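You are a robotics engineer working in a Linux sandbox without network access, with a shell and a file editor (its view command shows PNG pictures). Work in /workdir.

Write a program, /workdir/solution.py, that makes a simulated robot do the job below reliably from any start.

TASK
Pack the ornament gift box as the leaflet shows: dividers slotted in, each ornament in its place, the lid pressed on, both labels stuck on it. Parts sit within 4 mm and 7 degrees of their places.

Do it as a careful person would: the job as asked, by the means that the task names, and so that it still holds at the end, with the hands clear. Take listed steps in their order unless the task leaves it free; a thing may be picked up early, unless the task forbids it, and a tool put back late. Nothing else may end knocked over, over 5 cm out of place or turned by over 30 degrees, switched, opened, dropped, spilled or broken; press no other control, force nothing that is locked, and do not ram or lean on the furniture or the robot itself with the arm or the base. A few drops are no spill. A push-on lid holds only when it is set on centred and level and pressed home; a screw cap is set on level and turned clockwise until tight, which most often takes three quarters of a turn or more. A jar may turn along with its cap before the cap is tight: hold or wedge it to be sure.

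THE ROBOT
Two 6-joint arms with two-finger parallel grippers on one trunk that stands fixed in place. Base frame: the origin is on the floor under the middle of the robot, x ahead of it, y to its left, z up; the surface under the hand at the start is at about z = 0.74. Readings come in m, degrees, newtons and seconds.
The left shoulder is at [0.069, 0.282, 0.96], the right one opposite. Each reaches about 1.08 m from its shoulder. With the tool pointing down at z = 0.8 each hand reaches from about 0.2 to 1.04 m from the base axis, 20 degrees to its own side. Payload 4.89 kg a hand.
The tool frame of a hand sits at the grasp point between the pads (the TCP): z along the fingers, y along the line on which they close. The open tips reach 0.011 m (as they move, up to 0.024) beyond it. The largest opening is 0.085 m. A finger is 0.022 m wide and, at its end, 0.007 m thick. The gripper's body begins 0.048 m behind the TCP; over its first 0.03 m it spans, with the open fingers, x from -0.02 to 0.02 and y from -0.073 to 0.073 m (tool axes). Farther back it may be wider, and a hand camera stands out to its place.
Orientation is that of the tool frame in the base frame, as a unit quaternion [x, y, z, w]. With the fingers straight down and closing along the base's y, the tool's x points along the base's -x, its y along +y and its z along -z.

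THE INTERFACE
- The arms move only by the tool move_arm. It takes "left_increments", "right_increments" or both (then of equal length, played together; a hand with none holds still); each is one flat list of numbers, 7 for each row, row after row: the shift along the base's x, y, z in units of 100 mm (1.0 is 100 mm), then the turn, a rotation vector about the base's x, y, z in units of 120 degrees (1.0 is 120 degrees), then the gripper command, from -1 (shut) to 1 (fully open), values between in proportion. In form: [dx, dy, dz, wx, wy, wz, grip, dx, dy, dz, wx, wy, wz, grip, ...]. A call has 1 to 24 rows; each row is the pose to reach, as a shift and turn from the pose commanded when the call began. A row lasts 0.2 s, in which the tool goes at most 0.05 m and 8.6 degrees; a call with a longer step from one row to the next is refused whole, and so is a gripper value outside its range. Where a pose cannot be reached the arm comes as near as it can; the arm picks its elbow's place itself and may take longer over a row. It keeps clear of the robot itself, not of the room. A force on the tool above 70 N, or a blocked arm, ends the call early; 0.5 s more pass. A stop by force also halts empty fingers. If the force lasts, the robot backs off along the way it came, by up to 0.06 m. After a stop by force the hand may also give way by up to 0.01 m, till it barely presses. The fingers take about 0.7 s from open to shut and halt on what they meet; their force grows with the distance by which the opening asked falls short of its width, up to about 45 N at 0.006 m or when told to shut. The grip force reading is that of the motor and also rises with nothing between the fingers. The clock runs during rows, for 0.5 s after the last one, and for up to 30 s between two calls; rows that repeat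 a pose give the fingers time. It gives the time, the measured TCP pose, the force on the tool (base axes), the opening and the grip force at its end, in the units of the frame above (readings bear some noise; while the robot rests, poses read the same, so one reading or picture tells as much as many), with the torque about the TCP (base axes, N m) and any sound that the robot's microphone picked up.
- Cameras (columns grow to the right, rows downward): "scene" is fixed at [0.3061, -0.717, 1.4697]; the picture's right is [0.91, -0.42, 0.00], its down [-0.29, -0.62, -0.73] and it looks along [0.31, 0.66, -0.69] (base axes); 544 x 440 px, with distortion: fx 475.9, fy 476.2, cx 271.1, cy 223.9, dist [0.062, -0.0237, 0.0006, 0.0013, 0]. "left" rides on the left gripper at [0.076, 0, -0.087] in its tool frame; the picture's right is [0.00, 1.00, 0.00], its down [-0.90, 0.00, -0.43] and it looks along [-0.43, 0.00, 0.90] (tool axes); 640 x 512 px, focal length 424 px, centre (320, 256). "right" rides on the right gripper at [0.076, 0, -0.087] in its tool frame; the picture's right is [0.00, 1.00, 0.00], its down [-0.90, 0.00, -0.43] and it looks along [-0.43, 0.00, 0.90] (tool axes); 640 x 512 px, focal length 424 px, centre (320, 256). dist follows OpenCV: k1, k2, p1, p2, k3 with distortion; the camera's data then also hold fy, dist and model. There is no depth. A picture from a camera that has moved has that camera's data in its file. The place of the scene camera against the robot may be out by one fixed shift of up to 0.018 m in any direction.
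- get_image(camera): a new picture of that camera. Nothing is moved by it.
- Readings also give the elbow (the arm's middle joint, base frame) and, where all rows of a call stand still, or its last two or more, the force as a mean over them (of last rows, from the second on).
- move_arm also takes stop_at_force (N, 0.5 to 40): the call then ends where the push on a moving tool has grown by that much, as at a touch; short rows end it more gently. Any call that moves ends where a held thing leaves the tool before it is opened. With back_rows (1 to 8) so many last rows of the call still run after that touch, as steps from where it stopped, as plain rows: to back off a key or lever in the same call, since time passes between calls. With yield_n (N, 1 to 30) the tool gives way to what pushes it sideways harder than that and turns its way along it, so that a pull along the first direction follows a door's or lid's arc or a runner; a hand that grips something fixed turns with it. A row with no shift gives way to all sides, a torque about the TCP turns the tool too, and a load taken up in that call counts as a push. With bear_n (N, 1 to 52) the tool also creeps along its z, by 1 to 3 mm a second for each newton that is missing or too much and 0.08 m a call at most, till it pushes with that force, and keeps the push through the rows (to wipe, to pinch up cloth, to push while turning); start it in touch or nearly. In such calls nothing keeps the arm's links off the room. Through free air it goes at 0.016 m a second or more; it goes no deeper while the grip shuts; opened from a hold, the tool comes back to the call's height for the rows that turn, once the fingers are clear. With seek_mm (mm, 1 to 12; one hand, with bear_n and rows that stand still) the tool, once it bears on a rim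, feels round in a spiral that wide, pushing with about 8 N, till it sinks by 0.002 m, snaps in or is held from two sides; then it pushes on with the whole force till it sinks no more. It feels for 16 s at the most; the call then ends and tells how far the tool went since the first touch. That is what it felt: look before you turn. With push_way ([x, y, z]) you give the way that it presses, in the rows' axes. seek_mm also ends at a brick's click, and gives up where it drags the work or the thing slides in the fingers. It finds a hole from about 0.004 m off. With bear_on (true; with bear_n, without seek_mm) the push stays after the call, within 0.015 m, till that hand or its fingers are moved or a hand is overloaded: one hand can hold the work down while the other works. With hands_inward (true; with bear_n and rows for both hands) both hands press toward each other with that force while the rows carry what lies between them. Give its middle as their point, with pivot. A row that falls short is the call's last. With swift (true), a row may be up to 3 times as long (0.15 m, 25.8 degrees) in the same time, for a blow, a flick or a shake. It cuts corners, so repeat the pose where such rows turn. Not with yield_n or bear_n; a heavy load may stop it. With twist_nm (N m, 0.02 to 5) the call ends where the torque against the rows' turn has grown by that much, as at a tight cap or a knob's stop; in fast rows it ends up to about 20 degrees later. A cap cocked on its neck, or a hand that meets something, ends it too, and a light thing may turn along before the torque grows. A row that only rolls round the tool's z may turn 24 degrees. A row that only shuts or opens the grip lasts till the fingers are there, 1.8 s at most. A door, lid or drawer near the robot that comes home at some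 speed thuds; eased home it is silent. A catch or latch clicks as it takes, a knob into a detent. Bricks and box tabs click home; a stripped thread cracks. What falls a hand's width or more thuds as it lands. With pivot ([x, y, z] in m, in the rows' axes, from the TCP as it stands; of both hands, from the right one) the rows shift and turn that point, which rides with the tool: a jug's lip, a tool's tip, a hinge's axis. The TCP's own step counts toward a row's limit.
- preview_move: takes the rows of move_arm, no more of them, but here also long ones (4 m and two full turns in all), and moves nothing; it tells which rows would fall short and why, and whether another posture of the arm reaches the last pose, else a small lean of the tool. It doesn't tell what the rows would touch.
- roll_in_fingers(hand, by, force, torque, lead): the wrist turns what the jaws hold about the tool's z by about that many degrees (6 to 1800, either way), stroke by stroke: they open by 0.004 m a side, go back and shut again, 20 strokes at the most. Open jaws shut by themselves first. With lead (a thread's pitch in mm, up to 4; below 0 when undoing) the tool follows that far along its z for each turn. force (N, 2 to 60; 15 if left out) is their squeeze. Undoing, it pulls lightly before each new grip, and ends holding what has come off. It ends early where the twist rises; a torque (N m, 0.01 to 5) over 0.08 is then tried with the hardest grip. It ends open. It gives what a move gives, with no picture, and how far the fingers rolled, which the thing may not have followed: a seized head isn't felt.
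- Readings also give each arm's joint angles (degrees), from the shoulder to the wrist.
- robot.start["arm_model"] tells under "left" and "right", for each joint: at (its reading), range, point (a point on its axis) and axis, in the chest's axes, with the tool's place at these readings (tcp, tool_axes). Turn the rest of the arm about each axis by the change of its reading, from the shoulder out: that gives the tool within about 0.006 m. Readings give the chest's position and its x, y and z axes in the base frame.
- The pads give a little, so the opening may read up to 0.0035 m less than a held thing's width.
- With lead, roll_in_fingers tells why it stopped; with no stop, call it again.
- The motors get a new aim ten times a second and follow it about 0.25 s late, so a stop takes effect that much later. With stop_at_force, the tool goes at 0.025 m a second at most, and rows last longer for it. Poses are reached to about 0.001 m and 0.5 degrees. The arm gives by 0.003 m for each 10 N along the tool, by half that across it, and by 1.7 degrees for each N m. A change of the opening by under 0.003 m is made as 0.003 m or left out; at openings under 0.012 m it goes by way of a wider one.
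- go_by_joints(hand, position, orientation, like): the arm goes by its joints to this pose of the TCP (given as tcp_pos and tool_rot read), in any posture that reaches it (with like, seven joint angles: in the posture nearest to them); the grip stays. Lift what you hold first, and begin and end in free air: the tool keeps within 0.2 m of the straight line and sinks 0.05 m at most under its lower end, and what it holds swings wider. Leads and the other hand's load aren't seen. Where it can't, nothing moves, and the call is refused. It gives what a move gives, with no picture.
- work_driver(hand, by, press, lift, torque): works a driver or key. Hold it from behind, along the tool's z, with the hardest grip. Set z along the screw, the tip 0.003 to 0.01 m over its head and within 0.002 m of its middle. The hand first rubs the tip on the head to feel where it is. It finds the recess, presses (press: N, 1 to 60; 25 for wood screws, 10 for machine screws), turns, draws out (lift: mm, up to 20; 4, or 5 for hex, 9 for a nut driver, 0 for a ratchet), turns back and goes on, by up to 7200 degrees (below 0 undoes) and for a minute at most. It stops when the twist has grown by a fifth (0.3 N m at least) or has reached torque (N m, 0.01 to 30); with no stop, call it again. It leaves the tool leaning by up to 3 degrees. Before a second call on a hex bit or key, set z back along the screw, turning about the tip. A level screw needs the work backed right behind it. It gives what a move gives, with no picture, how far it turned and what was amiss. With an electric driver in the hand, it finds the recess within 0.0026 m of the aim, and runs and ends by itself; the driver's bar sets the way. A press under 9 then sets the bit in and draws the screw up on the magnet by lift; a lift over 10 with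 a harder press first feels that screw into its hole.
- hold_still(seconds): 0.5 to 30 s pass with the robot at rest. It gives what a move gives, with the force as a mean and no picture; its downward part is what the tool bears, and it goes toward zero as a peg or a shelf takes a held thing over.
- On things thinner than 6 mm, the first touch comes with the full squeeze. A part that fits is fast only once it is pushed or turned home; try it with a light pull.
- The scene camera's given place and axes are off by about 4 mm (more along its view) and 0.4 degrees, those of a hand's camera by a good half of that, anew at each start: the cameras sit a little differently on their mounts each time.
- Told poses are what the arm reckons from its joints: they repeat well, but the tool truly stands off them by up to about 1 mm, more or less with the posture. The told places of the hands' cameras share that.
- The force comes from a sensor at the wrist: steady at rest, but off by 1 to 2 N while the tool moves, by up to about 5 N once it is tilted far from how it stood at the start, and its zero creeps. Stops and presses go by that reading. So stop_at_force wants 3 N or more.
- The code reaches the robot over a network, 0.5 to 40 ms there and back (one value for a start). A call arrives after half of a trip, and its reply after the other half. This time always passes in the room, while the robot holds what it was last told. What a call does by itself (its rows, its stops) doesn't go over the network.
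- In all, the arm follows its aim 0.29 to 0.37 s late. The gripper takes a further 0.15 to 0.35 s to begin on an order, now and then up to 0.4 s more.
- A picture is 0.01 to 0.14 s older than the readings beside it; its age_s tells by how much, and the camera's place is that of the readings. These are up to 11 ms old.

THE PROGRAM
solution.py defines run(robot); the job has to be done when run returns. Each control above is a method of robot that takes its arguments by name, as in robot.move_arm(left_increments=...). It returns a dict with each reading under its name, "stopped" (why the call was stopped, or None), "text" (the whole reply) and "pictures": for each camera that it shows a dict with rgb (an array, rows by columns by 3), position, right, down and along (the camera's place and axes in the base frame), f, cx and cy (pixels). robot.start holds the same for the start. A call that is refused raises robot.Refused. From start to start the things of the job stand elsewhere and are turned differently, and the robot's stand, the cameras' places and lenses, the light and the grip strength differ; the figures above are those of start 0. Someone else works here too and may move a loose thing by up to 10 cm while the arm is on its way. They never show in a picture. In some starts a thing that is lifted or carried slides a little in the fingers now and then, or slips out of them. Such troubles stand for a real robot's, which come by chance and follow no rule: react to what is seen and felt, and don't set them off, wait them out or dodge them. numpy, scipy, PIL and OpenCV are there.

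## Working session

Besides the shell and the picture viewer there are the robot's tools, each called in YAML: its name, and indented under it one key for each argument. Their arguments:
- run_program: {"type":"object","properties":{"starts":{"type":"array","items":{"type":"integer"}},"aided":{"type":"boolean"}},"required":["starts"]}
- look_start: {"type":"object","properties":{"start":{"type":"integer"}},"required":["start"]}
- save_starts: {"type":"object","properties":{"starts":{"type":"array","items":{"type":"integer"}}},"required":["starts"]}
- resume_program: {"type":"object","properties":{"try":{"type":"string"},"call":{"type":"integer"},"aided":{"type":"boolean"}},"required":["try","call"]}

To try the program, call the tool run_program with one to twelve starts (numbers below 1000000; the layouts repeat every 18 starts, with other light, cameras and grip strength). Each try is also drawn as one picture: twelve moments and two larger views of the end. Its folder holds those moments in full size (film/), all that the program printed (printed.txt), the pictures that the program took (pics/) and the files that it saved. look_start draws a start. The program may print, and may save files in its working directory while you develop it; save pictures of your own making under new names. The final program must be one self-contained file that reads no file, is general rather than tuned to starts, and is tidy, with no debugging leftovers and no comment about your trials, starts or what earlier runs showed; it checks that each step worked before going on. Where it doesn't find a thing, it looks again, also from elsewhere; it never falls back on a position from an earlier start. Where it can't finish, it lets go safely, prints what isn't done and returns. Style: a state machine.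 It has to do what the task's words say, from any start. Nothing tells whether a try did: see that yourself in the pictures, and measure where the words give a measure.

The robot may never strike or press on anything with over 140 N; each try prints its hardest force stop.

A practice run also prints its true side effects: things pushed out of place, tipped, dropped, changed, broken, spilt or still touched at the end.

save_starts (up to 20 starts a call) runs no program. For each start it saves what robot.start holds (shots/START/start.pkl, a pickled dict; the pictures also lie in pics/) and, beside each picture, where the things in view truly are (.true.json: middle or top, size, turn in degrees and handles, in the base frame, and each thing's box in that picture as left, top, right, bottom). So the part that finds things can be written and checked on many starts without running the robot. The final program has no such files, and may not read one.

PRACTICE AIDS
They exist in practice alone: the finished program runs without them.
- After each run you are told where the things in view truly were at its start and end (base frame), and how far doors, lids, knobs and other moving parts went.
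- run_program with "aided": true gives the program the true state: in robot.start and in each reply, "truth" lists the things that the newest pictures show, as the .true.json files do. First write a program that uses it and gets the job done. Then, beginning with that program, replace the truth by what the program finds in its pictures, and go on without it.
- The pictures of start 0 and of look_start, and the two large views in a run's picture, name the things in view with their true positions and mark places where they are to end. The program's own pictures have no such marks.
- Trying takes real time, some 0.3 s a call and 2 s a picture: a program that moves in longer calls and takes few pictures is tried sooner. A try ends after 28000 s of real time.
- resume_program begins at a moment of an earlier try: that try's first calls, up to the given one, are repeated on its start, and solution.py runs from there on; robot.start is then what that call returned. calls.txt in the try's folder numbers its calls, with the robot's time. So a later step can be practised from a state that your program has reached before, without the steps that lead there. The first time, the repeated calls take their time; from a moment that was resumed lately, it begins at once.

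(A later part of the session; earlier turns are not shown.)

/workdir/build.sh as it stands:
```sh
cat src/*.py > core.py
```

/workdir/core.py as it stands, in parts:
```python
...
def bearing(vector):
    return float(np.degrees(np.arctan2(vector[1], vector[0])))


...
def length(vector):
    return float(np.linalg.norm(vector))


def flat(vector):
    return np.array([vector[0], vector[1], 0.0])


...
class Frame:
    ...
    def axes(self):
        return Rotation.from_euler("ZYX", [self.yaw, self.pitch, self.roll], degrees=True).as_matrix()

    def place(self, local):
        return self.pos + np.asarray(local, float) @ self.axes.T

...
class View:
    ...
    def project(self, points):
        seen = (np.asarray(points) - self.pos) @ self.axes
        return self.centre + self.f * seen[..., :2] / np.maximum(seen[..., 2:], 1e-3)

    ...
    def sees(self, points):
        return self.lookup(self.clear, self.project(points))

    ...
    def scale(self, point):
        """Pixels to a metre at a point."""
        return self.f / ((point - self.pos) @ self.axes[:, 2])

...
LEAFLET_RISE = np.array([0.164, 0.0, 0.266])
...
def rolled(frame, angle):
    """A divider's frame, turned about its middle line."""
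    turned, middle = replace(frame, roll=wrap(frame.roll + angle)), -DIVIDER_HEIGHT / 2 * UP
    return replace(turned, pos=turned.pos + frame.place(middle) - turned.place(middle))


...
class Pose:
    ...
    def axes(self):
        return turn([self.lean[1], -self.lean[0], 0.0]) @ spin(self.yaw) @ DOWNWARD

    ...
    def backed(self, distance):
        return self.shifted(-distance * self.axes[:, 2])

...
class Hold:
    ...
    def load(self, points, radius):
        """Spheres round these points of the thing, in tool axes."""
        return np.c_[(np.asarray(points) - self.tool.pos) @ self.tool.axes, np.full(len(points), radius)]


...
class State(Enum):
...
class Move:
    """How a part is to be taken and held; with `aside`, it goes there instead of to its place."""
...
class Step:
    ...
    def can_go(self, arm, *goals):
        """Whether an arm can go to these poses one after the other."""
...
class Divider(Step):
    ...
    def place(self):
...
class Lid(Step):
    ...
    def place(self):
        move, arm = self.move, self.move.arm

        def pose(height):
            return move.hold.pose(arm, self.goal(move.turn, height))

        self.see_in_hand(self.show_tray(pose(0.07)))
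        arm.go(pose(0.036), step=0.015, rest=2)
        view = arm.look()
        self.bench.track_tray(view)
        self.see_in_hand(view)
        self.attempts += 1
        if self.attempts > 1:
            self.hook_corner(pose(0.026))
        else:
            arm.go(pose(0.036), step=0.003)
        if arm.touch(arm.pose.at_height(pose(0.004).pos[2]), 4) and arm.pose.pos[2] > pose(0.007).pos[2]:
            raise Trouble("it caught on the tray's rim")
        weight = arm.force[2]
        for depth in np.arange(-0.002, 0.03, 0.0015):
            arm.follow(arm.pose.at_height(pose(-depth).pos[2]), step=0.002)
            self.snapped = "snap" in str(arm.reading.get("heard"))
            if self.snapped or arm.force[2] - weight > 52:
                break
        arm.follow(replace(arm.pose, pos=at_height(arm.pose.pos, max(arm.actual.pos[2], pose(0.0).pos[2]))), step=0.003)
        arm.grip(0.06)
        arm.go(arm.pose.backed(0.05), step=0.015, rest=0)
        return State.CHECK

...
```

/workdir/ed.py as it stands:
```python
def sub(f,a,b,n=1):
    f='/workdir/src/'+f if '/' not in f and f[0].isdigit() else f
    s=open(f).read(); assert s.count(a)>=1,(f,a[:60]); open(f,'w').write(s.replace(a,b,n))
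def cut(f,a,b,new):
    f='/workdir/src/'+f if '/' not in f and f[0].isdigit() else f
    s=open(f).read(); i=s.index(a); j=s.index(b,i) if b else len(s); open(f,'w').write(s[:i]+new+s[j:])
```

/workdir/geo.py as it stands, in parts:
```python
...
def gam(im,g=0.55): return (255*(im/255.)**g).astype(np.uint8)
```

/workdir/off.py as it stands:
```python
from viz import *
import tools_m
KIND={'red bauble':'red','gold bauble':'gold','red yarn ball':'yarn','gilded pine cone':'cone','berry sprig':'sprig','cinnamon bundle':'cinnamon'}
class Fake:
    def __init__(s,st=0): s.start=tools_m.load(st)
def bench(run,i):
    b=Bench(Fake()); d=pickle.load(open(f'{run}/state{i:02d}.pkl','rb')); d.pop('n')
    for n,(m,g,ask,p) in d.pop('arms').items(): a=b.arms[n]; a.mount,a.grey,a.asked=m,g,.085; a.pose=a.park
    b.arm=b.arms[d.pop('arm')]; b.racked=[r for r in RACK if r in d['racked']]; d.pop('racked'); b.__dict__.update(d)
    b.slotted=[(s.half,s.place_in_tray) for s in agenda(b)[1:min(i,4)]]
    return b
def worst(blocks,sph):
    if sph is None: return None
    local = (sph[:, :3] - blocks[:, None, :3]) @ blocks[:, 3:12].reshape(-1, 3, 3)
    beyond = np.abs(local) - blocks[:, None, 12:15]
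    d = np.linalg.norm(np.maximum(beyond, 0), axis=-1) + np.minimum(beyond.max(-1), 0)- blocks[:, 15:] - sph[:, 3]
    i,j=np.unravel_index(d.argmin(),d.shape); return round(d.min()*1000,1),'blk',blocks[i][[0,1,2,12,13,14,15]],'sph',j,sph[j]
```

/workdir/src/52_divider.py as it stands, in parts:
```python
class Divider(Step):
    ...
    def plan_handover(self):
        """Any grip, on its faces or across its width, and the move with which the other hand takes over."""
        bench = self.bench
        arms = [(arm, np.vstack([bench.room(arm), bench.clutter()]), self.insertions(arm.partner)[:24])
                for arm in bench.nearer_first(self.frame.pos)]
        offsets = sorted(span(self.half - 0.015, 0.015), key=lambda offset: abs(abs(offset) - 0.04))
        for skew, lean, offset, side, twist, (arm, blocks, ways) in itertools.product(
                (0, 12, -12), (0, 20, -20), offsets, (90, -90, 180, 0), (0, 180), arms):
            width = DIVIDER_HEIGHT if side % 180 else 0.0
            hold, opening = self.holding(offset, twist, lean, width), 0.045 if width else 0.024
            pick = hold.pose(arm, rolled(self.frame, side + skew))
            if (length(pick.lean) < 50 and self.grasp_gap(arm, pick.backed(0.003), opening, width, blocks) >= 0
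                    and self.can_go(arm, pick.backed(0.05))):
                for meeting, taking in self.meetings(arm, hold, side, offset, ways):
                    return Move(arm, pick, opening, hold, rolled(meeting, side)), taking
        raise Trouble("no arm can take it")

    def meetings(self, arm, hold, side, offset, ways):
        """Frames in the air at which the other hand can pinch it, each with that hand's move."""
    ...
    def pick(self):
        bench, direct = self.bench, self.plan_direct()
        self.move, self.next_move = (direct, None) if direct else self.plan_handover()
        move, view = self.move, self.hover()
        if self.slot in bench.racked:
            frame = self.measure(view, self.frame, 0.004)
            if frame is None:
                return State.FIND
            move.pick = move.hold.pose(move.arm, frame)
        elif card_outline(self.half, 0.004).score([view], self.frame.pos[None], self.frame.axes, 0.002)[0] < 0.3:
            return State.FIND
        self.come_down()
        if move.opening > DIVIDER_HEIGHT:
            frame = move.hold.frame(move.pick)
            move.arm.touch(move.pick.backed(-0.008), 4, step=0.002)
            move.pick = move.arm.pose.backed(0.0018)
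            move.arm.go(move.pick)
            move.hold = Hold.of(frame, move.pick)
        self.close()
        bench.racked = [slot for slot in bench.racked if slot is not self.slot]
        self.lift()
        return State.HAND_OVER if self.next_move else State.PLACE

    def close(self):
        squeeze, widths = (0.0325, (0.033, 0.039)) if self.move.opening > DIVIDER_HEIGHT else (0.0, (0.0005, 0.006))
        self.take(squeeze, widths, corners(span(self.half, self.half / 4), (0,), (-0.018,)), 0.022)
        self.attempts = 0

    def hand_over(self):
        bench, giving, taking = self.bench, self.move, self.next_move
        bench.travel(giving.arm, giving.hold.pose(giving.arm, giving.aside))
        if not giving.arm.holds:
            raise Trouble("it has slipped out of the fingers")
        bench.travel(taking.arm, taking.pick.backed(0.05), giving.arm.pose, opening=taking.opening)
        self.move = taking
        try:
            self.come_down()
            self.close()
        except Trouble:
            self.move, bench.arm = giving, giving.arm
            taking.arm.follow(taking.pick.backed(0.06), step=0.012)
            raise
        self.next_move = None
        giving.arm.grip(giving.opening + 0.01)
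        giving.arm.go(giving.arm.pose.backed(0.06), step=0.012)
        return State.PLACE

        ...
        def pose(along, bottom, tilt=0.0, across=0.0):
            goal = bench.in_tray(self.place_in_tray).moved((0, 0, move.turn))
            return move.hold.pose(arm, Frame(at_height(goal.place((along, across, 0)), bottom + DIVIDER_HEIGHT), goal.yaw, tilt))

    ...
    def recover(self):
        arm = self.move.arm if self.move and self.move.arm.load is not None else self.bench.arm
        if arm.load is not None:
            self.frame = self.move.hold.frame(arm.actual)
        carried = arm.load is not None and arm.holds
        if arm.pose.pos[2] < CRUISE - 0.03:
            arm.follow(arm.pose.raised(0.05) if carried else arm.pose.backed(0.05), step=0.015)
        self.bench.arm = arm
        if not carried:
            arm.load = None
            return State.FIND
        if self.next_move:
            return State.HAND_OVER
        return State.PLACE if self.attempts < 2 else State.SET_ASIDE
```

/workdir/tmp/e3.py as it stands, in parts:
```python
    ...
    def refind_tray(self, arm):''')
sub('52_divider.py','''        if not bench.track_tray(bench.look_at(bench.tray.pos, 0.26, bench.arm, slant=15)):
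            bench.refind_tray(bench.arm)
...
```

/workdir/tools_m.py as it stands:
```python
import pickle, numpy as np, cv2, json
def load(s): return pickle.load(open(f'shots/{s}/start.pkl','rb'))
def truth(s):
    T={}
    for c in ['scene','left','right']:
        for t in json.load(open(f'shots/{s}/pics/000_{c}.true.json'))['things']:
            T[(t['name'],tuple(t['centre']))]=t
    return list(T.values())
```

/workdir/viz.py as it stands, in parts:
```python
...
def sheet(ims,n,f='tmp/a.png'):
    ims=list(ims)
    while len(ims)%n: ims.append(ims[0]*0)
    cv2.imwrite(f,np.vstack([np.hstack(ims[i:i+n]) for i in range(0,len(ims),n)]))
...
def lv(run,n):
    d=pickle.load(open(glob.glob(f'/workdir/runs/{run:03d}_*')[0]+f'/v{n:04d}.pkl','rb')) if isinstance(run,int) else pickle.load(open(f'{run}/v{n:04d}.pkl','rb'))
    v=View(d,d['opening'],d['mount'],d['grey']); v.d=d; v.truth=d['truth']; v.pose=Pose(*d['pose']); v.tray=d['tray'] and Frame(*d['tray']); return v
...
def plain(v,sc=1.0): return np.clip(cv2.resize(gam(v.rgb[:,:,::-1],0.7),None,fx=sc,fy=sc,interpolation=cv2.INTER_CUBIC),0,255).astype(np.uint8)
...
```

```bash
cd /workdir; python3 sm.py 57; for s in 0 3; do echo == $s; cut -c1-150 runs/057_start$s/log.txt | tail -n +4; done
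```

```text
057_start0 1:F1 <test drop> | 2:F1 <test drop> | 3:FAIL F1 <test drop> <the right arm has no free way>x5
057_start3 1:FAIL F5 <test drop> <the fingers closed to 32.9 mm>x2 <the fingers closed to 33.1 mm>x2 <the fingers closed to 32.4 mm> LEFT1 HIT
057_start4 1:FAIL F5 <test drop> <no arm can take it>x5
057_start7 1:F1 <test drop> | 2:F1 <test drop> | 3:FAIL F1 <test drop> <the right arm has no free way>x5
057_start10 1:F1 <test drop> | 2:F1 <test drop> | 3:F1 <test drop>
057_start13 1:F1 <test drop> | 2:F1 <test drop> | 3:F1 <test drop>
== 0
#1 the long divider  @38 t=94
   find>pick @40 cpu 0
   pick>place @48 cpu 1 right lean 0 yaw 91 open 18 w 2.9 
the long divider: test drop
   recover>find @51 cpu 0
   find>pick @60 cpu 14 LOOSE p-11 r-0 z42 e1.1 t11
   pick>place @68 cpu 1 right lean 4 yaw 89 open 18 w 2.9 
   place>check @81 cpu 1 trayerr [ 0.8  0.4 -0.2]
   check>done @89 cpu 0 trayerr [ 1.4  0.3 -0.1]
#2 the first short divider  @89 t=191
   find>pick @91 cpu 0
   pick>place @99 cpu 1 right lean 0 yaw 91 open 18 w 2.9 
the first short divider: test drop
   recover>find @102 cpu 0
   find>pick @110 cpu 11 LOOSE p3 r91 z43 e1.3 t91
   pick>hand_over @122 cpu 1 left lean 3 yaw -160 open 45 w 36.0 ASIDE
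   hand_over>place @132 cpu 0
   place>check @143 cpu 0 trayerr [ 0.7  0.2 -0.1]
   check>done @151 cpu 0 trayerr [1.2 0.1 0.5]
#3 the second short divider  @151 t=316
   find>pick @153 cpu 0
   pick>place @162 cpu 1 right lean 0 yaw 91 open 18 w 2.9 
the second short divider: test drop
   recover>find @165 cpu 0
   find>pick @173 cpu 11 LOOSE p13 r113 z30 e1.4 t114
   pick>hand_over @184 cpu 1 right lean 27 yaw -121 open 45 w 36.0 ASIDE
the second short divider: the right arm has no free way
   recover>hand_over @185 cpu 0
the second short divider: the right arm has no free way
   recover>hand_over @185 cpu 0
the second short divider: the right arm has no free way
   recover>hand_over @185 cpu 0
the second short divider: the right arm has no free way
   recover>hand_over @185 cpu 0
the second short divider: the right arm has no free way
Not done: the second short divider (the right arm has no free way)
calls 191 pics 41 t 419.8
== 3
#1 the long divider  @38 t=96
   find>pick @40 cpu 0
   pick>place @48 cpu 1 right lean 0 yaw 91 open 18 w 2.8 
the long divider: test drop
   recover>find @51 cpu 0
   find>pick @60 cpu 9 LOOSE p0 r-90 z3 e2.1 t90
the long divider: the fingers closed to 32.9 mm
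   recover>find @72 cpu 0
   find>pick @80 cpu 10 LOOSE p-0 r90 z3 e2.3 t90
      ! 88 stopped in row 2 (right hand): the force on the tool passed its limit at 70 N (the reading w 31.3
the long divider: the fingers closed to 33.1 mm
   recover>find @92 cpu 0
   find>pick @101 cpu 10 LOOSE p-0 r90 z3 e2.3 t90
      ! 109 stopped in row 2 (right hand): the held thing left the tool; the commanded pose is now the w 33.1
the long divider: the fingers closed to 33.1 mm
   recover>find @112 cpu 0
   find>pick @121 cpu 9 LOOSE p0 r-90 z2 e2.2 t90
the long divider: the fingers closed to 32.9 mm
   recover>find @133 cpu 0
   find>pick @141 cpu 10 LOOSE p0 r-90 z2 e1.9 t90
the long divider: the fingers closed to 32.4 mm
Not done: the long divider (the fingers closed to 32.4 mm); the first short divider; the second short divider
calls 153 pics 42 t 347.9
```

```bash
cd /workdir && cat mv.py; python3 mv.py 57:3 64 72 T; python3 mv.py 57:3 84 92 T;  python3 mv.py 57:0 114 122 T; python3 mv.py 57:0 177 191 T; grep -n "LOOSE\|pick>" runs/057_start{7,10,13}/log.txt | cut -c1-120
```

```text
import re,sys,glob
r,s=sys.argv[1].split(':'); a,b=map(int,sys.argv[2:4])
for l in open(glob.glob('/workdir/runs/%03d_start%s'%(int(r),s))[0]+'/moves.txt'):
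    m=re.match(r'(\d+) ',l)
    if m and a<=int(m[1])<=b: print(re.sub(r'\s+',' ',re.sub(r'T \[.*?\] ','',l) if len(sys.argv)<5 else l).replace('stop None','').replace('stopped in row','!').replace('hand): the','')[:140])
64 r t154 [573. -21.1 815.4] F [ 0.6 -0.6 -0.6] T [80. 90. 20.] w 45.3 rows 2  
65 r t155 [573.1 -21. 800.1] F [-0.3 -0.9 -0.4] T [130. -30. 0.] w 45.3 rows 1  
66 r t157 [573.4 -20.7 765.5] F [-0.5 -0.3 -0.3] T [ 20. -80. 0.] w 45.3 rows 9 stop 6 
67 r t159 [573.3 -20.8 762. ] F [-0.1 -0.3 0.1] T [ 40. -40. 0.] w 45.3 rows 4 stop 4 ! 4 (right  force on the tool changed 
68 r t160 [573.3 -21. 764.1] F [-0.9 -1.1 -0.3] T [ 150. -130. -20.] w 45.3 rows 2  
69 r t161 [573.4 -20.8 766. ] F [-1.4 -1.7 3.9] T [130. 10. -10.] w 32.9 rows 2  
70 r t162 [573.5 -20.8 766. ] F [-1.6 -1.8 3.9] T [130. -10. 10.] w 32.9 rows 2  
71 r t164 [573.6 -20.7 766.3] F [-0.4 -1.3 -0.5] T [190. -30. 0.] w 45.3 rows 2  
72 r t166 [572.9 -20.7 813.6] F [-0.2 -0.9 -1.2] T [130. -10. -10.] w 45.3 rows 5  
84 r t194 [ 599.5 -108. 800.4] F [-0.4 -0.5 -0.9] T [ 60. -30. -10.] w 45.3 rows 1  
85 r t197 [ 600.1 -107.8 765. ] F [-0.2 -0.8 -0.5] T [100. -10. 10.] w 45.3 rows 9 stop 6 
86 r t198 [ 600.3 -107.7 762.2] F [-0.4 -0.7 -0.4] T [ 90. 40. -10.] w 45.3 rows 4 stop 4 ! 4 (right  force on the tool changed 
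87 r t199 [ 599.7 -107.8 763.8] F [ 0.6 -0.6 -1.1] T [ 60. 100. -10.] w 45.3 rows 2  
88 r t200 [ 599.4 -107.5 766.6] F [-0.8 -0.7 -0.4] T [ 80. -120. -10.] w 31.3 rows 2  ! 2 (right  force on the tool passed 
89 r t202 [ 600.7 -107. 765.8] F [ 0. -0.5 4.9] T [ 90. -70. -30.] w 33.1 rows 2  
90 r t203 [ 600.6 -107. 765.8] F [ 0. -0.4 4.9] T [ 90. -80. -10.] w 33.1 rows 2  
91 r t205 [ 600.5 -107. 766.3] F [ 0. -0.4 -1.1] T [ 30. 0. -10.] w 45.5 rows 2  
92 r t206 [ 599.8 -108. 812.8] F [ 0.4 -1. -1.1] T [130. 70. -30.] w 45.5 rows 5  
115 l t252 [737.9 60.4 858. ] F [ 0.4 -0.6 0.5] T [80. 70. 0.] w 45.2 rows 2  
116 l t253 [737.7 60.4 842.4] F [ 0.1 -0.7 0.9] T [90. 20. 20.] w 45.2 rows 1  
117 l t255 [740.3 61.6 807.4] F [ 0. -1.2 0.8] T [160. 20. 10.] w 45.2 rows 9 stop 6 
118 l t256 [740. 61.1 805.2] F [ 0.1 -0.2 1.9] T [ 70. 10. -10.] w 45.2 rows 4 stop 4 ! 4 (left  force on the tool changed 
119 l t258 [740.1 61. 806.3] F [ 0.2 -0.5 0.3] T [60. 30. 0.] w 45.2 rows 2  
120 l t259 [740.2 60.9 806.6] F [ 0.1 -0.9 0.2] T [100. 10. 10.] w 36.0 rows 2  
121 l t260 [740.2 60.9 806.6] F [ 0.1 -0.6 0.4] T [80. 20. 10.] w 36.0 rows 2  
122 l t262 [737.2 59.8 867.1] F [ 0. -0.5 -0.4] T [ 60. -20. -10.] w 36.0 rows 5  
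177 r t382 [712.5 3.4 845. ] F [-0.1 -1.2 -0.8] T [150. -40. 70.] w 45.2 rows 2  
178 r t383 [719. 3.5 831.5] F [-0.6 -0.8 -0.7] T [ 100. -110. 60.] w 45.2 rows 1  
179 r t385 [734.5 3.3 799.5] F [-0.6 -1. -0.1] T [120. -70. 70.] w 45.2 rows 9 stop 6 
180 r t387 [738. 2.8 793.1] F [ 0.3 -0.6 1.1] T [ 50. -40. 90.] w 45.2 rows 5 stop 4 
181 r t388 [737.3 3. 793.9] F [-0.1 -0.4 -0.1] T [40. 0. 40.] w 45.2 rows 2  
182 r t389 [737.3 3.1 794.7] F [-0.4 -1. 2.1] T [ 0. -80. 10.] w 36.0 rows 2  
183 r t390 [737.3 3.1 794.7] F [-0.2 -0.6 2. ] T [ 50. -90. 40.] w 36.0 rows 2  
184 r t392 [709.7 3.7 847.8] F [ 0. -0.6 -0.9] T [ 80. -30. 30.] w 36.0 rows 6  
185 r t395 [710.4 3.7 897.9] F [-0.2 -0.9 -1.5] T [ 110. -100. 60.] w 36.0 rows 5  
186 r t405 [408.1 -40.1 879.9] F [-0.4 -0.2 -1.1] T [ 20. -90. 30.] w 36.0 rows 10  
187 r t410 [408.3 -40. 793. ] F [ 0.2 -0.3 -0.5] T [20. 10. 40.] w 36.0 rows 22 stop 4 
188 r t412 [407.4 -40.5 771.9] F [ 0.4 -0.4 1.1] T [ 90. -20. 40.] w 36.0 rows 7 stop 4 ! 7 (right  force on the tool changed 
189 r t413 [407.5 -40.4 772.5] F [ 0.6 -0.5 2. ] T [80. 20. 40.] w 46.1 rows 2  
190 r t415 [385.3 -39.7 815.7] F [ 0.5 -0.1 -1.3] T [20. 0. 20.] w 46.1 rows 6  
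191 r t420 [ 399.5 -460. 1079.3] F [ 0. -0.3 -0.5] T [ 50. 20. -10.] w 46.1 rows 21  
runs/057_start7/log.txt:6:   pick>place @48 cpu 1 right lean 0 yaw 85 open 18 w 2.8 
runs/057_start7/log.txt:10:   find>pick @60 cpu 10 LOOSE p0 r-1 z17 e1.2 t0
runs/057_start7/log.txt:11:   pick>hand_over @69 cpu 9 left lean 20 yaw -95 open 24 w 3.2 ASIDE
runs/057_start7/log.txt:17:   pick>place @111 cpu 1 right lean 0 yaw 85 open 18 w 2.8 
runs/057_start7/log.txt:20:   find>pick @122 cpu 7 LOOSE p3 r91 z43 e1.3 t91
runs/057_start7/log.txt:21:   pick>hand_over @134 cpu 1 left lean 3 yaw -160 open 45 w 36.0 ASIDE
runs/057_start7/log.txt:27:   pick>place @174 cpu 1 right lean 0 yaw 86 open 18 w 2.8 
runs/057_start7/log.txt:30:   find>pick @185 cpu 10 LOOSE p12 r101 z35 e1.3 t102
runs/057_start7/log.txt:31:   pick>hand_over @195 cpu 1 right lean 16 yaw 44 open 45 w 36.0 ASIDE
runs/057_start10/log.txt:6:   pick>place @48 cpu 1 right lean 0 yaw 69 open 18 w 2.7 
runs/057_start10/log.txt:9:   find>pick @60 cpu 16 LOOSE p-11 r0 z42 e0.8 t11
runs/057_start10/log.txt:10:   pick>place @68 cpu 1 right lean 11 yaw 121 open 18 w 2.7 
runs/057_start10/log.txt:15:   pick>place @99 cpu 1 right lean 0 yaw 69 open 18 w 2.7 
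runs/057_start10/log.txt:19:   find>pick @110 cpu 7 LOOSE p0 r-1 z18 e1.4 t0
runs/057_start10/log.txt:20:   pick>place @118 cpu 1 right lean 1 yaw 59 open 18 w 2.7 
runs/057_start10/log.txt:25:   pick>place @146 cpu 1 right lean 0 yaw 69 open 18 w 2.7 
runs/057_start10/log.txt:28:   find>pick @157 cpu 10 LOOSE p3 r1 z61 e0.4 t3
runs/057_start10/log.txt:29:   pick>place @165 cpu 1 right lean 3 yaw 41 open 18 w 2.7 
runs/057_start13/log.txt:6:   pick>place @48 cpu 1 right lean 0 yaw 74 open 18 w 2.9 
runs/057_start13/log.txt:9:   find>pick @60 cpu 16 LOOSE p0 r-1 z18 e0.8 t1
runs/057_start13/log.txt:10:   pick>place @68 cpu 1 right lean 1 yaw 75 open 18 w 2.9 
runs/057_start13/log.txt:15:   pick>place @99 cpu 1 right lean 0 yaw 74 open 18 w 2.9 
runs/057_start13/log.txt:18:   find>pick @111 cpu 11 LOOSE p-0 r90 z2 e1.8 t90
runs/057_start13/log.txt:19:   pick>hand_over @122 cpu 1 left lean 20 yaw -103 open 45 w 35.9 ASIDE
runs/057_start13/log.txt:25:   pick>place @161 cpu 1 right lean 0 yaw 74 open 18 w 2.9 
runs/057_start13/log.txt:28:   find>pick @172 cpu 12 LOOSE p-11 r-101 z34 e1.0 t101
runs/057_start13/log.txt:29:   pick>hand_over @183 cpu 1 right lean 16 yaw -149 open 45 w 35.9 ASIDE
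```

```bash
cd /workdir && python3 - <<'E'
from ed import *
sub('52_divider.py','move.pick = move.arm.pose.backed(0.0018)','move.pick = move.arm.pose.backed(0.0004)')
sub('52_divider.py','(0.0325, (0.033, 0.039))','(0.0342, (0.035, 0.039))')
sub('52_divider.py','''                for meeting, taking in self.meetings(arm, hold, side, offset, ways):
                    return Move(arm, pick, opening, hold, rolled(meeting, side)), taking
''','''                for meeting, taking in self.meetings(arm, hold, side, offset, ways):
                    if self.can_go(arm, pick.backed(0.05), hold.pose(arm, rolled(meeting, side))):
                        return Move(arm, pick, opening, hold, rolled(meeting, side)), taking
''')
sub('52_divider.py','''        bench, giving, taking = self.bench, self.move, self.next_move
''','''        bench, giving, taking = self.bench, self.move, self.next_move
        self.attempts += 1
''')
sub('52_divider.py','''        if self.next_move:
            return State.HAND_OVER
        return State.PLACE if self.attempts < 2 else State.SET_ASIDE''','''        if self.attempts > 1:
            return State.SET_ASIDE
        return State.HAND_OVER if self.next_move else State.PLACE''')
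E
sh build.sh; cat t_fall3.py; cat t_cap.py | head -30; grep -n "the second red\|the first red" -A12 runs/052_start2/log.txt | cut -c1-140 | head -40
```

```text
from t_fall import *
from off import bench
import sys,time
np.set_printoptions(precision=1)
C=list(cases())
try: F=pickle.load(open('tmp/fallen.pkl','rb'))
except: F={}
for i in [int(a) for a in sys.argv[1:]] or range(len(C)):
    R,k,ns=C[i]; j=i%3; b=bench(R,j+1); b.racked=list(RACK[j+1:]); V=[lv(R,n) for n in ns]; b.slotted=[]
    st=agenda(b)[j+1]
    if i not in F:
        b.track_tray(*V,reach=.02); F[i]=(b.tray,st.pick_out(V)[1])
    b.tray,st.frame=F[i]; t0=time.process_time(); f=st.frame
    o='%d pitch %.0f roll %.0f z %.0f: '%(i,f.pitch,f.roll,(f.place((0,0,-.018))[2]-TABLE)*1000)
    def d(m): return '%s lean %.0f off %.0f open %.0f'%(m.arm.name,length(m.pick.lean),m.hold.tool.pos[0]*1000,m.opening*1000)
    m=st.plan_direct()
    try:
        if m: o+='direct '+d(m)
        else:
            m,n=st.plan_handover(); o+='HAND '+d(m)+' -> '+d(n)+' at %s %.0f'%(m.aside.pos*1000,m.aside.yaw)
    except Trouble as e: o+=str(e)
    print(o,'cpu %.1f'%(time.process_time()-t0),flush=True)
pickle.dump(F,open('tmp/fallen.pkl','wb'))
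from ds import *
from viz import sheet
E=[];ims=[]
for s in range(9):
    for k in keys(s,'O'):
        v=view(s,k)
        for x in v.truth:
            kk=KIND.get(x['name'])
            if kk not in BAUBLES: continue
            F=Frame(np.array(x['centre'])-(x['tilt']<5)*.0025*UP,0)
            if not v.sees(Thing(kk,F).extent()).all() or length(flat(v.pos-F.pos))>.15: continue
            g,f=fit_ornament([v],kk,F,(.02,.02,100,100)); c=find_cap([v],kk,f.pos)
            t=None if c is None else np.degrees(np.arccos(c[2]))
            ob=np.degrees(np.arctan2(length(flat(v.pos-F.pos)),v.pos[2]-F.pos[2]))
            if x['tilt']<5 and t is not None: E.append((t,ob))
            if x['tilt']>=5 or t is None or t>7:
                print(s,k,kk,x['tilt'],t,round(ob)); im=gam(v.rgb[...,::-1],.7).copy()
                if c is not None: cv2.drawMarker(im,tuple(v.project(f.pos+.019*c).round().astype(int)),(0,255,0),0,6)
                ims.append(cv2.resize(cv2.getRectSubPix(im,(100,100),tuple(map(float,v.project(F.pos).round()))),(200,200)))
E=np.array(E); print(len(E),np.percentile(E[:,0],[50,90,100]))
sheet(ims[:16],8)
57:#10 the first red bauble  @259 t=490
58-   find>pick @261 cpu 0
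59-   pick>place @270 cpu 0 left lean 50 yaw -15 open 51 w 34.7 
60-   place>check @276 cpu 0 trayerr [0.1 0.4 0.4]
61-   check>done @278 cpu 0 err [-2.5  0.   0. ] trayerr [0.1 0.1 0.4] TRUE [-1.   0.7  0. ] tilt 51
62:#11 the second red bauble  @278 t=521
63-   find>pick @291 cpu 1
64-   pick>place @299 cpu 0 left lean 0 yaw 1 open 51 w 34.7 
65-   place>check @305 cpu 0 trayerr [ 0.6 -0.3  0.2]
66-   check>done @307 cpu 0 err [-2.4 -5.1  0. ] trayerr [ 0.8 -1.1 -0.4] TRUE [-1.1 -1.7  0. ] tilt 119
67-#12 the first cinnamon bundle  @307 t=577
68-   find>pick @309 cpu 0
69-   pick>place @317 cpu 0 left lean 0 yaw -99 open 42 w 27.9 
70-   place>check @326 cpu 1 trayerr [ 0.5 -0.8 -0.3]
71-   check>correct @328 cpu 0 err [ -0.4 -11.3  -0.2] trayerr [ 0.4 -0.9 -0.3] TRUE [  0.7 -11.2   0. ] tilt 0
72-   correct>check @332 cpu 0
73-   check>done @334 cpu 0 err [-0.2  2.3 -1.3] trayerr [ 0.4 -0.7 -0.3] TRUE [ 0.6  1.9 -1. ] tilt 0
74-#13 the second cinnamon bundle  @334 t=628
--
111:Not done: the second red bauble (it seems to be 6 mm and 0 degrees off its place); the price label (it seems to be 6 mm and 0 degrees of
112-calls 530 pics 111 t 995.8
```

```bash
cd /workdir && cat > t_roll.py <<'E'
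from viz import *
import os
R='runs/052_start2'; ns=[int(f[1:5]) for f in sorted(os.listdir(R)) if f[0]=='v' and 279<=int(f[1:5])<=295]
ims=[]
for n in ns:
    v=lv(R,n); x=[x for x in v.truth if x['name']=='red bauble' and x['tilt']>100]
    if not x: continue
    c=np.array(x[0]['centre']); print(n,x[0],np.round(v.pos-c,3), np.degrees(np.arctan2(length(flat(v.pos-c)),(v.pos-c)[2])).round(), bearing(v.pos-c))
    im=plain(v); s=int(v.scale(c)*.07)
    ims.append(cv2.resize(cv2.getRectSubPix(im,(s,s),tuple(map(float,v.project(c).round()))),(300,300),interpolation=cv2.INTER_CUBIC))
sheet(ims,4)
E
python3 t_roll.py | cut -c1-260
```

```text
280 {'name': 'red bauble', 'centre': [0.645, 0.492, 0.756], 'size': [0.035, 0.035, 0.04], 'yaw': 125.0, 'tilt': 131, 'foot_top_z': [0.726, 0.786]} [-0.013  0.005  0.221] 4.0 158.4403560455252
282 {'name': 'red bauble', 'centre': [0.645, 0.492, 0.756], 'size': [0.035, 0.035, 0.04], 'yaw': 125.0, 'tilt': 131, 'foot_top_z': [0.726, 0.786]} [-0.151  0.021  0.08 ] 62.0 171.93775658553318
284 {'name': 'red bauble', 'centre': [0.645, 0.492, 0.756], 'size': [0.035, 0.035, 0.04], 'yaw': 125.0, 'tilt': 131, 'foot_top_z': [0.726, 0.786]} [-0.049 -0.146  0.079] 63.0 -108.69389507438686
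286 {'name': 'red bauble', 'centre': [0.645, 0.492, 0.756], 'size': [0.035, 0.035, 0.04], 'yaw': 125.0, 'tilt': 131, 'foot_top_z': [0.726, 0.786]} [ 0.126 -0.087  0.08 ] 62.0 -34.57601551830818
289 {'name': 'red bauble', 'centre': [0.645, 0.492, 0.756], 'size': [0.035, 0.035, 0.04], 'yaw': 125.0, 'tilt': 131, 'foot_top_z': [0.726, 0.786]} [0.051 0.051 0.158] 25.0 44.75931294046149
291 {'name': 'red bauble', 'centre': [0.645, 0.492, 0.756], 'size': [0.035, 0.035, 0.04], 'yaw': 125.0, 'tilt': 131, 'foot_top_z': [0.726, 0.786]} [-0.001  0.072  0.158] 24.0 90.59031517006493
293 {'name': 'red bauble', 'centre': [0.645, 0.492, 0.756], 'size': [0.035, 0.035, 0.04], 'yaw': 125.0, 'tilt': 131, 'foot_top_z': [0.726, 0.786]} [-0.077 -0.001  0.162] 26.0 -179.23064960749923
```

View /workdir/tmp/a.png

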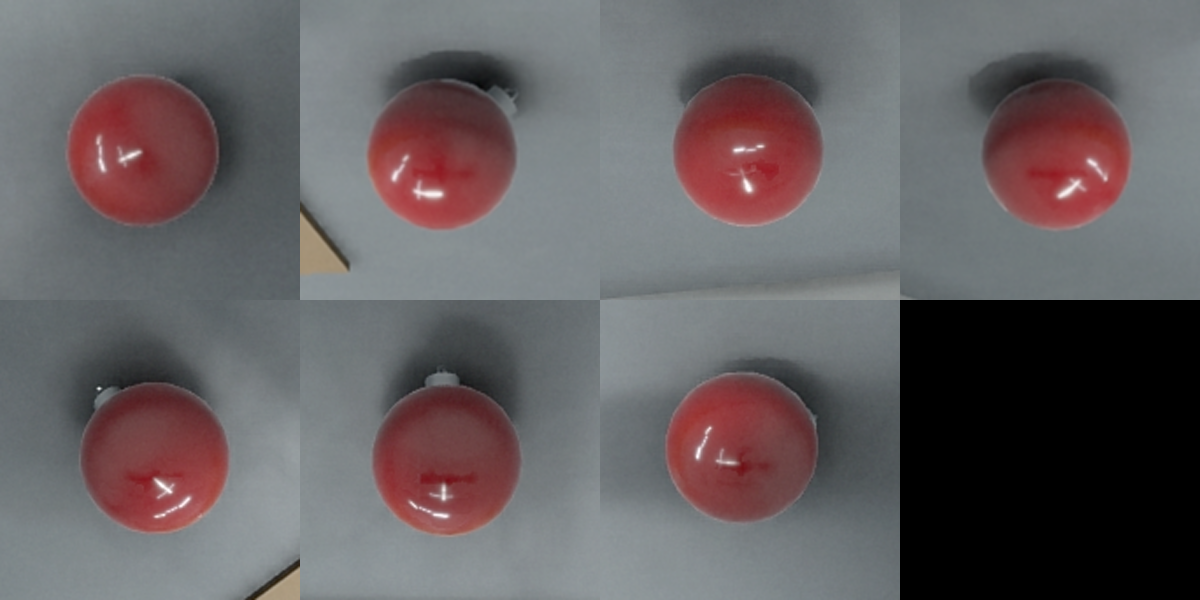

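```bash
cd /workdir && for s in 1 2 4 5 8; do awk '/^#8 /,/^#12 /' runs/052_start$s/log.txt | grep "check>" | sed 's/.*cpu [0-9]* //; s/trayerr \[[^]]*\]//' | cut -c1-80; echo; done; python3 - <<'E'
import json
d=json.load(open('/workdir/shots/0/pics/000_scene.true.json')) if False else None
E
ls shots/0 shots/0/pics | head -20
```

```text
err [-2.  -0.8  0. ]  TRUE [ 0.1 -1.2  0. ] tilt 51
err [1.  0.2 0. ]  TRUE [-1.2 -0.2  0. ] tilt 51
err [-0.3 -0.4  0. ]  TRUE [ 1.9 -0.3  0. ] tilt 50
err [ 1.9 -1.6  0. ]  TRUE [ 0.  -2.3  0. ] tilt 49

err [-2.8 -0.9  0. ]  TRUE [ 0.7 -1.8  0. ] tilt 52
err [1.1 0.2 0. ]  TRUE [-1.8 -0.9  0. ] tilt 52
err [-2.5  0.   0. ]  TRUE [-1.   0.7  0. ] tilt 51
err [-2.4 -5.1  0. ]  TRUE [-1.1 -1.7  0. ] tilt 119

err [0.2 0.9 0. ]  TRUE [2.3 0.4 0. ] tilt 51
err [ 2.7 -1.   0. ]  TRUE [ 1.2 -0.4  0. ] tilt 50
err [ 0.1 -1.5  0. ]  TRUE [ 3.  -2.1  0. ] tilt 52
err [4.1 0.9 0. ]  TRUE [ 1.9 -1.2  0. ] tilt 50

err [-0.9 -0.5  0. ]  TRUE [ 0.9 -1.1  0. ] tilt 51
err [ 0.5 -1.2  0. ]  TRUE [-2.3 -1.3  0. ] tilt 51
err [-1.8 -1.6  0. ]  TRUE [ 0.3 -0.9  0. ] tilt 51
err [1.6 0.3 0. ]  TRUE [-0.1  0.5  0. ] tilt 51

err [-1.3  0.5  0. ]  TRUE [0.9 0.2 0. ] tilt 51
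err [ 3.5 -0.9  0. ]  TRUE [ 1.  -0.9  0. ] tilt 51
err [-2.2 -1.2  0. ]  TRUE [-0.8 -1.6  0. ] tilt 51
err [1.5 0.2 0. ]  TRUE [-0.3  0.4  0. ] tilt 50

shots/0:
pics
start.pkl

shots/0/pics:
000_left.json
000_left.png
000_left.true.json
000_right.json
000_right.png
000_right.true.json
000_scene.json
000_scene.png
000_scene.true.json
```

```bash
cd /workdir; ls tmp | head -50; ls runs | head -12; ls runs/001*/ runs/002*/ | head -40
```

```text
a.png
b.png
c.png
d.png
e1.py
e2.py
e3.py
fallen.pkl
m0.png
m1.png
m2.png
o.txt
src_ctx7
t.py
t0.pkl
t2.py
002_start1
003_start0
004_start0
005_start0
006_start0
007_start0
007_start1
007_start2
007_start3
007_start4
007_start5
007_start6
runs/002_start1/:
picsls: cannot access 'runs/001*/': No such file or directory
```

```bash
cd /workdir && ls runs/002_start1/pics runs/003_start0 runs/003_start0/pics runs/004_start0 runs/004_start0/pics runs/005_start0/pics 2>/dev/null | head -60; python3 - <<'E'
from viz import *
import os
# find the view that sees the leaflet largest
best=[]
from off import bench
for R in ['runs/052_start2','runs/052_start1','runs/052_start8']:
    b=bench(R,1); L=b.leaflet
    pts=L.place(np.array([LEAFLET_RISE*t+(0,y,0) for t in (0.05,.5,.95) for y in (-.2,0,.2)]))
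    for f in sorted(os.listdir(R)):
        if f[0]=='v' and f.endswith('pkl'):
            v=lv(R,int(f[1:5])); s=v.sees(pts)&(((pts-v.pos)@v.axes[:,2])>0.02)
            if s.sum()>=4: best.append((int(s.sum()),round(length(v.pos-pts[4]),2),R,f))
print(sorted(best,reverse=True)[:8])
E
```

```text
runs/002_start1/pics:
000_left.json
000_left.png
000_right.json
000_right.png
000_scene.json
000_scene.png

runs/003_start0:
calls.txt
film
film.png
pic_leaf0.pkl
pic_leaf1.pkl
pic_leaf2.pkl
pic_leaf3.pkl
pic_leaf4.pkl
pic_top0.pkl
pic_top1.pkl
pic_top2.pkl
pic_top3.pkl
pics
printed.txt
solution.py

runs/003_start0/pics:
000_left.json
000_left.png
000_right.json
000_right.png
000_scene.json
000_scene.png
003_right.json
003_right.png
005_right.json
005_right.png
008_right.json
008_right.png
010_right.json
010_right.png
012_right.json
012_right.png
016_right.json
016_right.png
018_right.json
018_right.png
021_right.json
021_right.png
023_right.json
023_right.png
024_scene.json
024_scene.png

runs/004_start0:
calls.txt
film
film.png
pic_leaf0.pkl
pic_leaf1.pkl
pic_leaf2.pkl
[(5, 0.38, 'runs/052_start2', 'v0014.pkl'), (4, 0.45, 'runs/052_start2', 'v0009.pkl')]
```

```bash
cd /workdir && ls runs/004_start0/*.pkl runs/005_start0/*.pkl 2>/dev/null| head -20; python3 - <<'E'
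import pickle,glob,cv2,numpy as np
ims=[]
for f in sorted(glob.glob('runs/00[34]_start0/pic_leaf*.pkl')):
    d=pickle.load(open(f,'rb')); P=d.get('P',d); ims.append(cv2.resize(P['rgb'][...,::-1],(256,205))); print(f,list(d)[:5])
while len(ims)%5: ims.append(ims[0]*0)
cv2.imwrite('tmp/a.png',np.vstack([np.hstack(ims[i:i+5]) for i in range(0,len(ims),5)]))
E
```

```text
runs/004_start0/pic_leaf0.pkl
runs/004_start0/pic_leaf1.pkl
runs/004_start0/pic_leaf2.pkl
runs/004_start0/pic_leaf3.pkl
runs/004_start0/pic_leaf4.pkl
runs/004_start0/pic_leaf5.pkl
runs/004_start0/pic_leaf6.pkl
runs/004_start0/pic_leaf7.pkl
runs/005_start0/pic_g0.pkl
runs/005_start0/pic_g1.pkl
runs/005_start0/pic_g2.pkl
runs/005_start0/pic_g3.pkl
runs/005_start0/pic_g4.pkl
runs/005_start0/pic_g5.pkl
runs/003_start0/pic_leaf0.pkl ['P', 'truth', 'p', 'R']
runs/003_start0/pic_leaf1.pkl ['P', 'truth', 'p', 'R']
runs/003_start0/pic_leaf2.pkl ['P', 'truth', 'p', 'R']
runs/003_start0/pic_leaf3.pkl ['P', 'truth', 'p', 'R']
runs/003_start0/pic_leaf4.pkl ['P', 'truth', 'p', 'R']
runs/004_start0/pic_leaf0.pkl ['P', 'truth', 'p', 'R']
runs/004_start0/pic_leaf1.pkl ['P', 'truth', 'p', 'R']
runs/004_start0/pic_leaf2.pkl ['P', 'truth', 'p', 'R']
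runs/004_start0/pic_leaf3.pkl ['P', 'truth', 'p', 'R']
runs/004_start0/pic_leaf4.pkl ['P', 'truth', 'p', 'R']
runs/004_start0/pic_leaf5.pkl ['P', 'truth', 'p', 'R']
runs/004_start0/pic_leaf6.pkl ['P', 'truth', 'p', 'R']
runs/004_start0/pic_leaf7.pkl ['P', 'truth', 'p', 'R']
```

View /workdir/tmp/a.png

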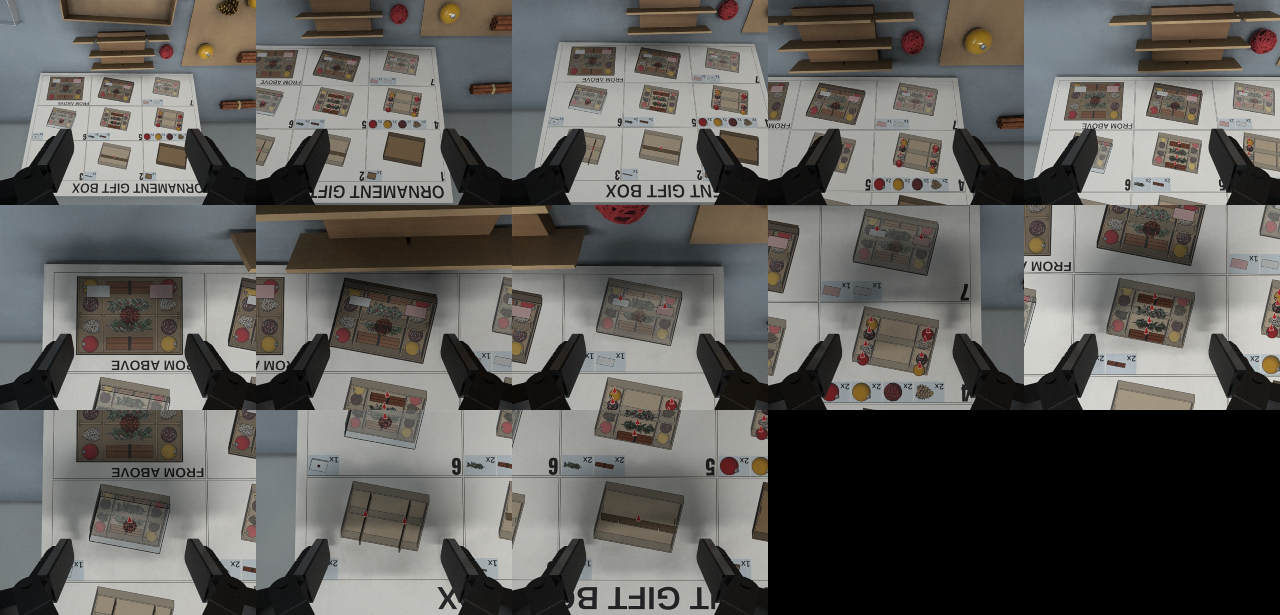

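```bash
cd /workdir && python3 - <<'E'
import pickle,glob,cv2,numpy as np
from geo import gam
d=pickle.load(open('runs/004_start0/pic_leaf0.pkl','rb')); im=d['P']['rgb'].astype(np.float32)
g=im[...,0]-im[...,2]
m=((g>10)).astype(np.uint8); m[:165]=0; m[:,:170]=0; m[:,480:]=0; m[385:]=0
m=cv2.morphologyEx(m,cv2.MORPH_CLOSE,np.ones((9,9)))
c=max(cv2.findContours(m,0,1)[0],key=cv2.contourArea)[:,0].astype(float)
x0,y0=c.min(0); x1,y1=c.max(0)
def line(p): vx,vy,x,y=cv2.fitLine(p.astype(np.float32),cv2.DIST_HUBER,0,.01,.01).ravel(); return np.cross([x,y,1],[x+vx,y+vy,1])
mx=(c[:,0]>x0+30)&(c[:,0]<x1-30); my=(c[:,1]>y0+20)&(c[:,1]<y1-20)
T,B,L,R=line(c[mx&(c[:,1]<y0+10)]),line(c[mx&(c[:,1]>y1-10)]),line(c[my&(c[:,0]<x0+10)]),line(c[my&(c[:,0]>x1-10)])
X=lambda a,b:(np.cross(a,b)/np.cross(a,b)[2])[:2]
src=np.float32([X(B,R),X(B,L),X(T,L),X(T,R)]); print(src)
S=5; hx,hy=112.5,82.5
dst=np.float32([(-hx,-hy),(hx,-hy),(hx,hy),(-hx,hy)])*S+(600,450)
w=cv2.warpPerspective(im,cv2.getPerspectiveTransform(src,dst.astype(np.float32)),(1200,900),flags=cv2.INTER_CUBIC)
o=np.clip(gam(np.clip(w,0,255)[...,::-1],.6),0,255).astype(np.uint8).copy()
for sx in(1,-1):
  for sy in (1,-1): cv2.circle(o,(600+int(sx*84*S),450+int(sy*61.3*S)),int(17.5*S),(0,255,0),1)
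  cv2.line(o,(600+int(sx*57.3*S),400),(600+int(sx*57.3*S),500),(0,255,0),1)
cv2.imwrite('tmp/a.png',o)
E
```

```text
[[454.57947 371.     ]
 [192.4631  371.     ]
 [195.86874 180.59253]
 [451.6154  182.42671]]
```

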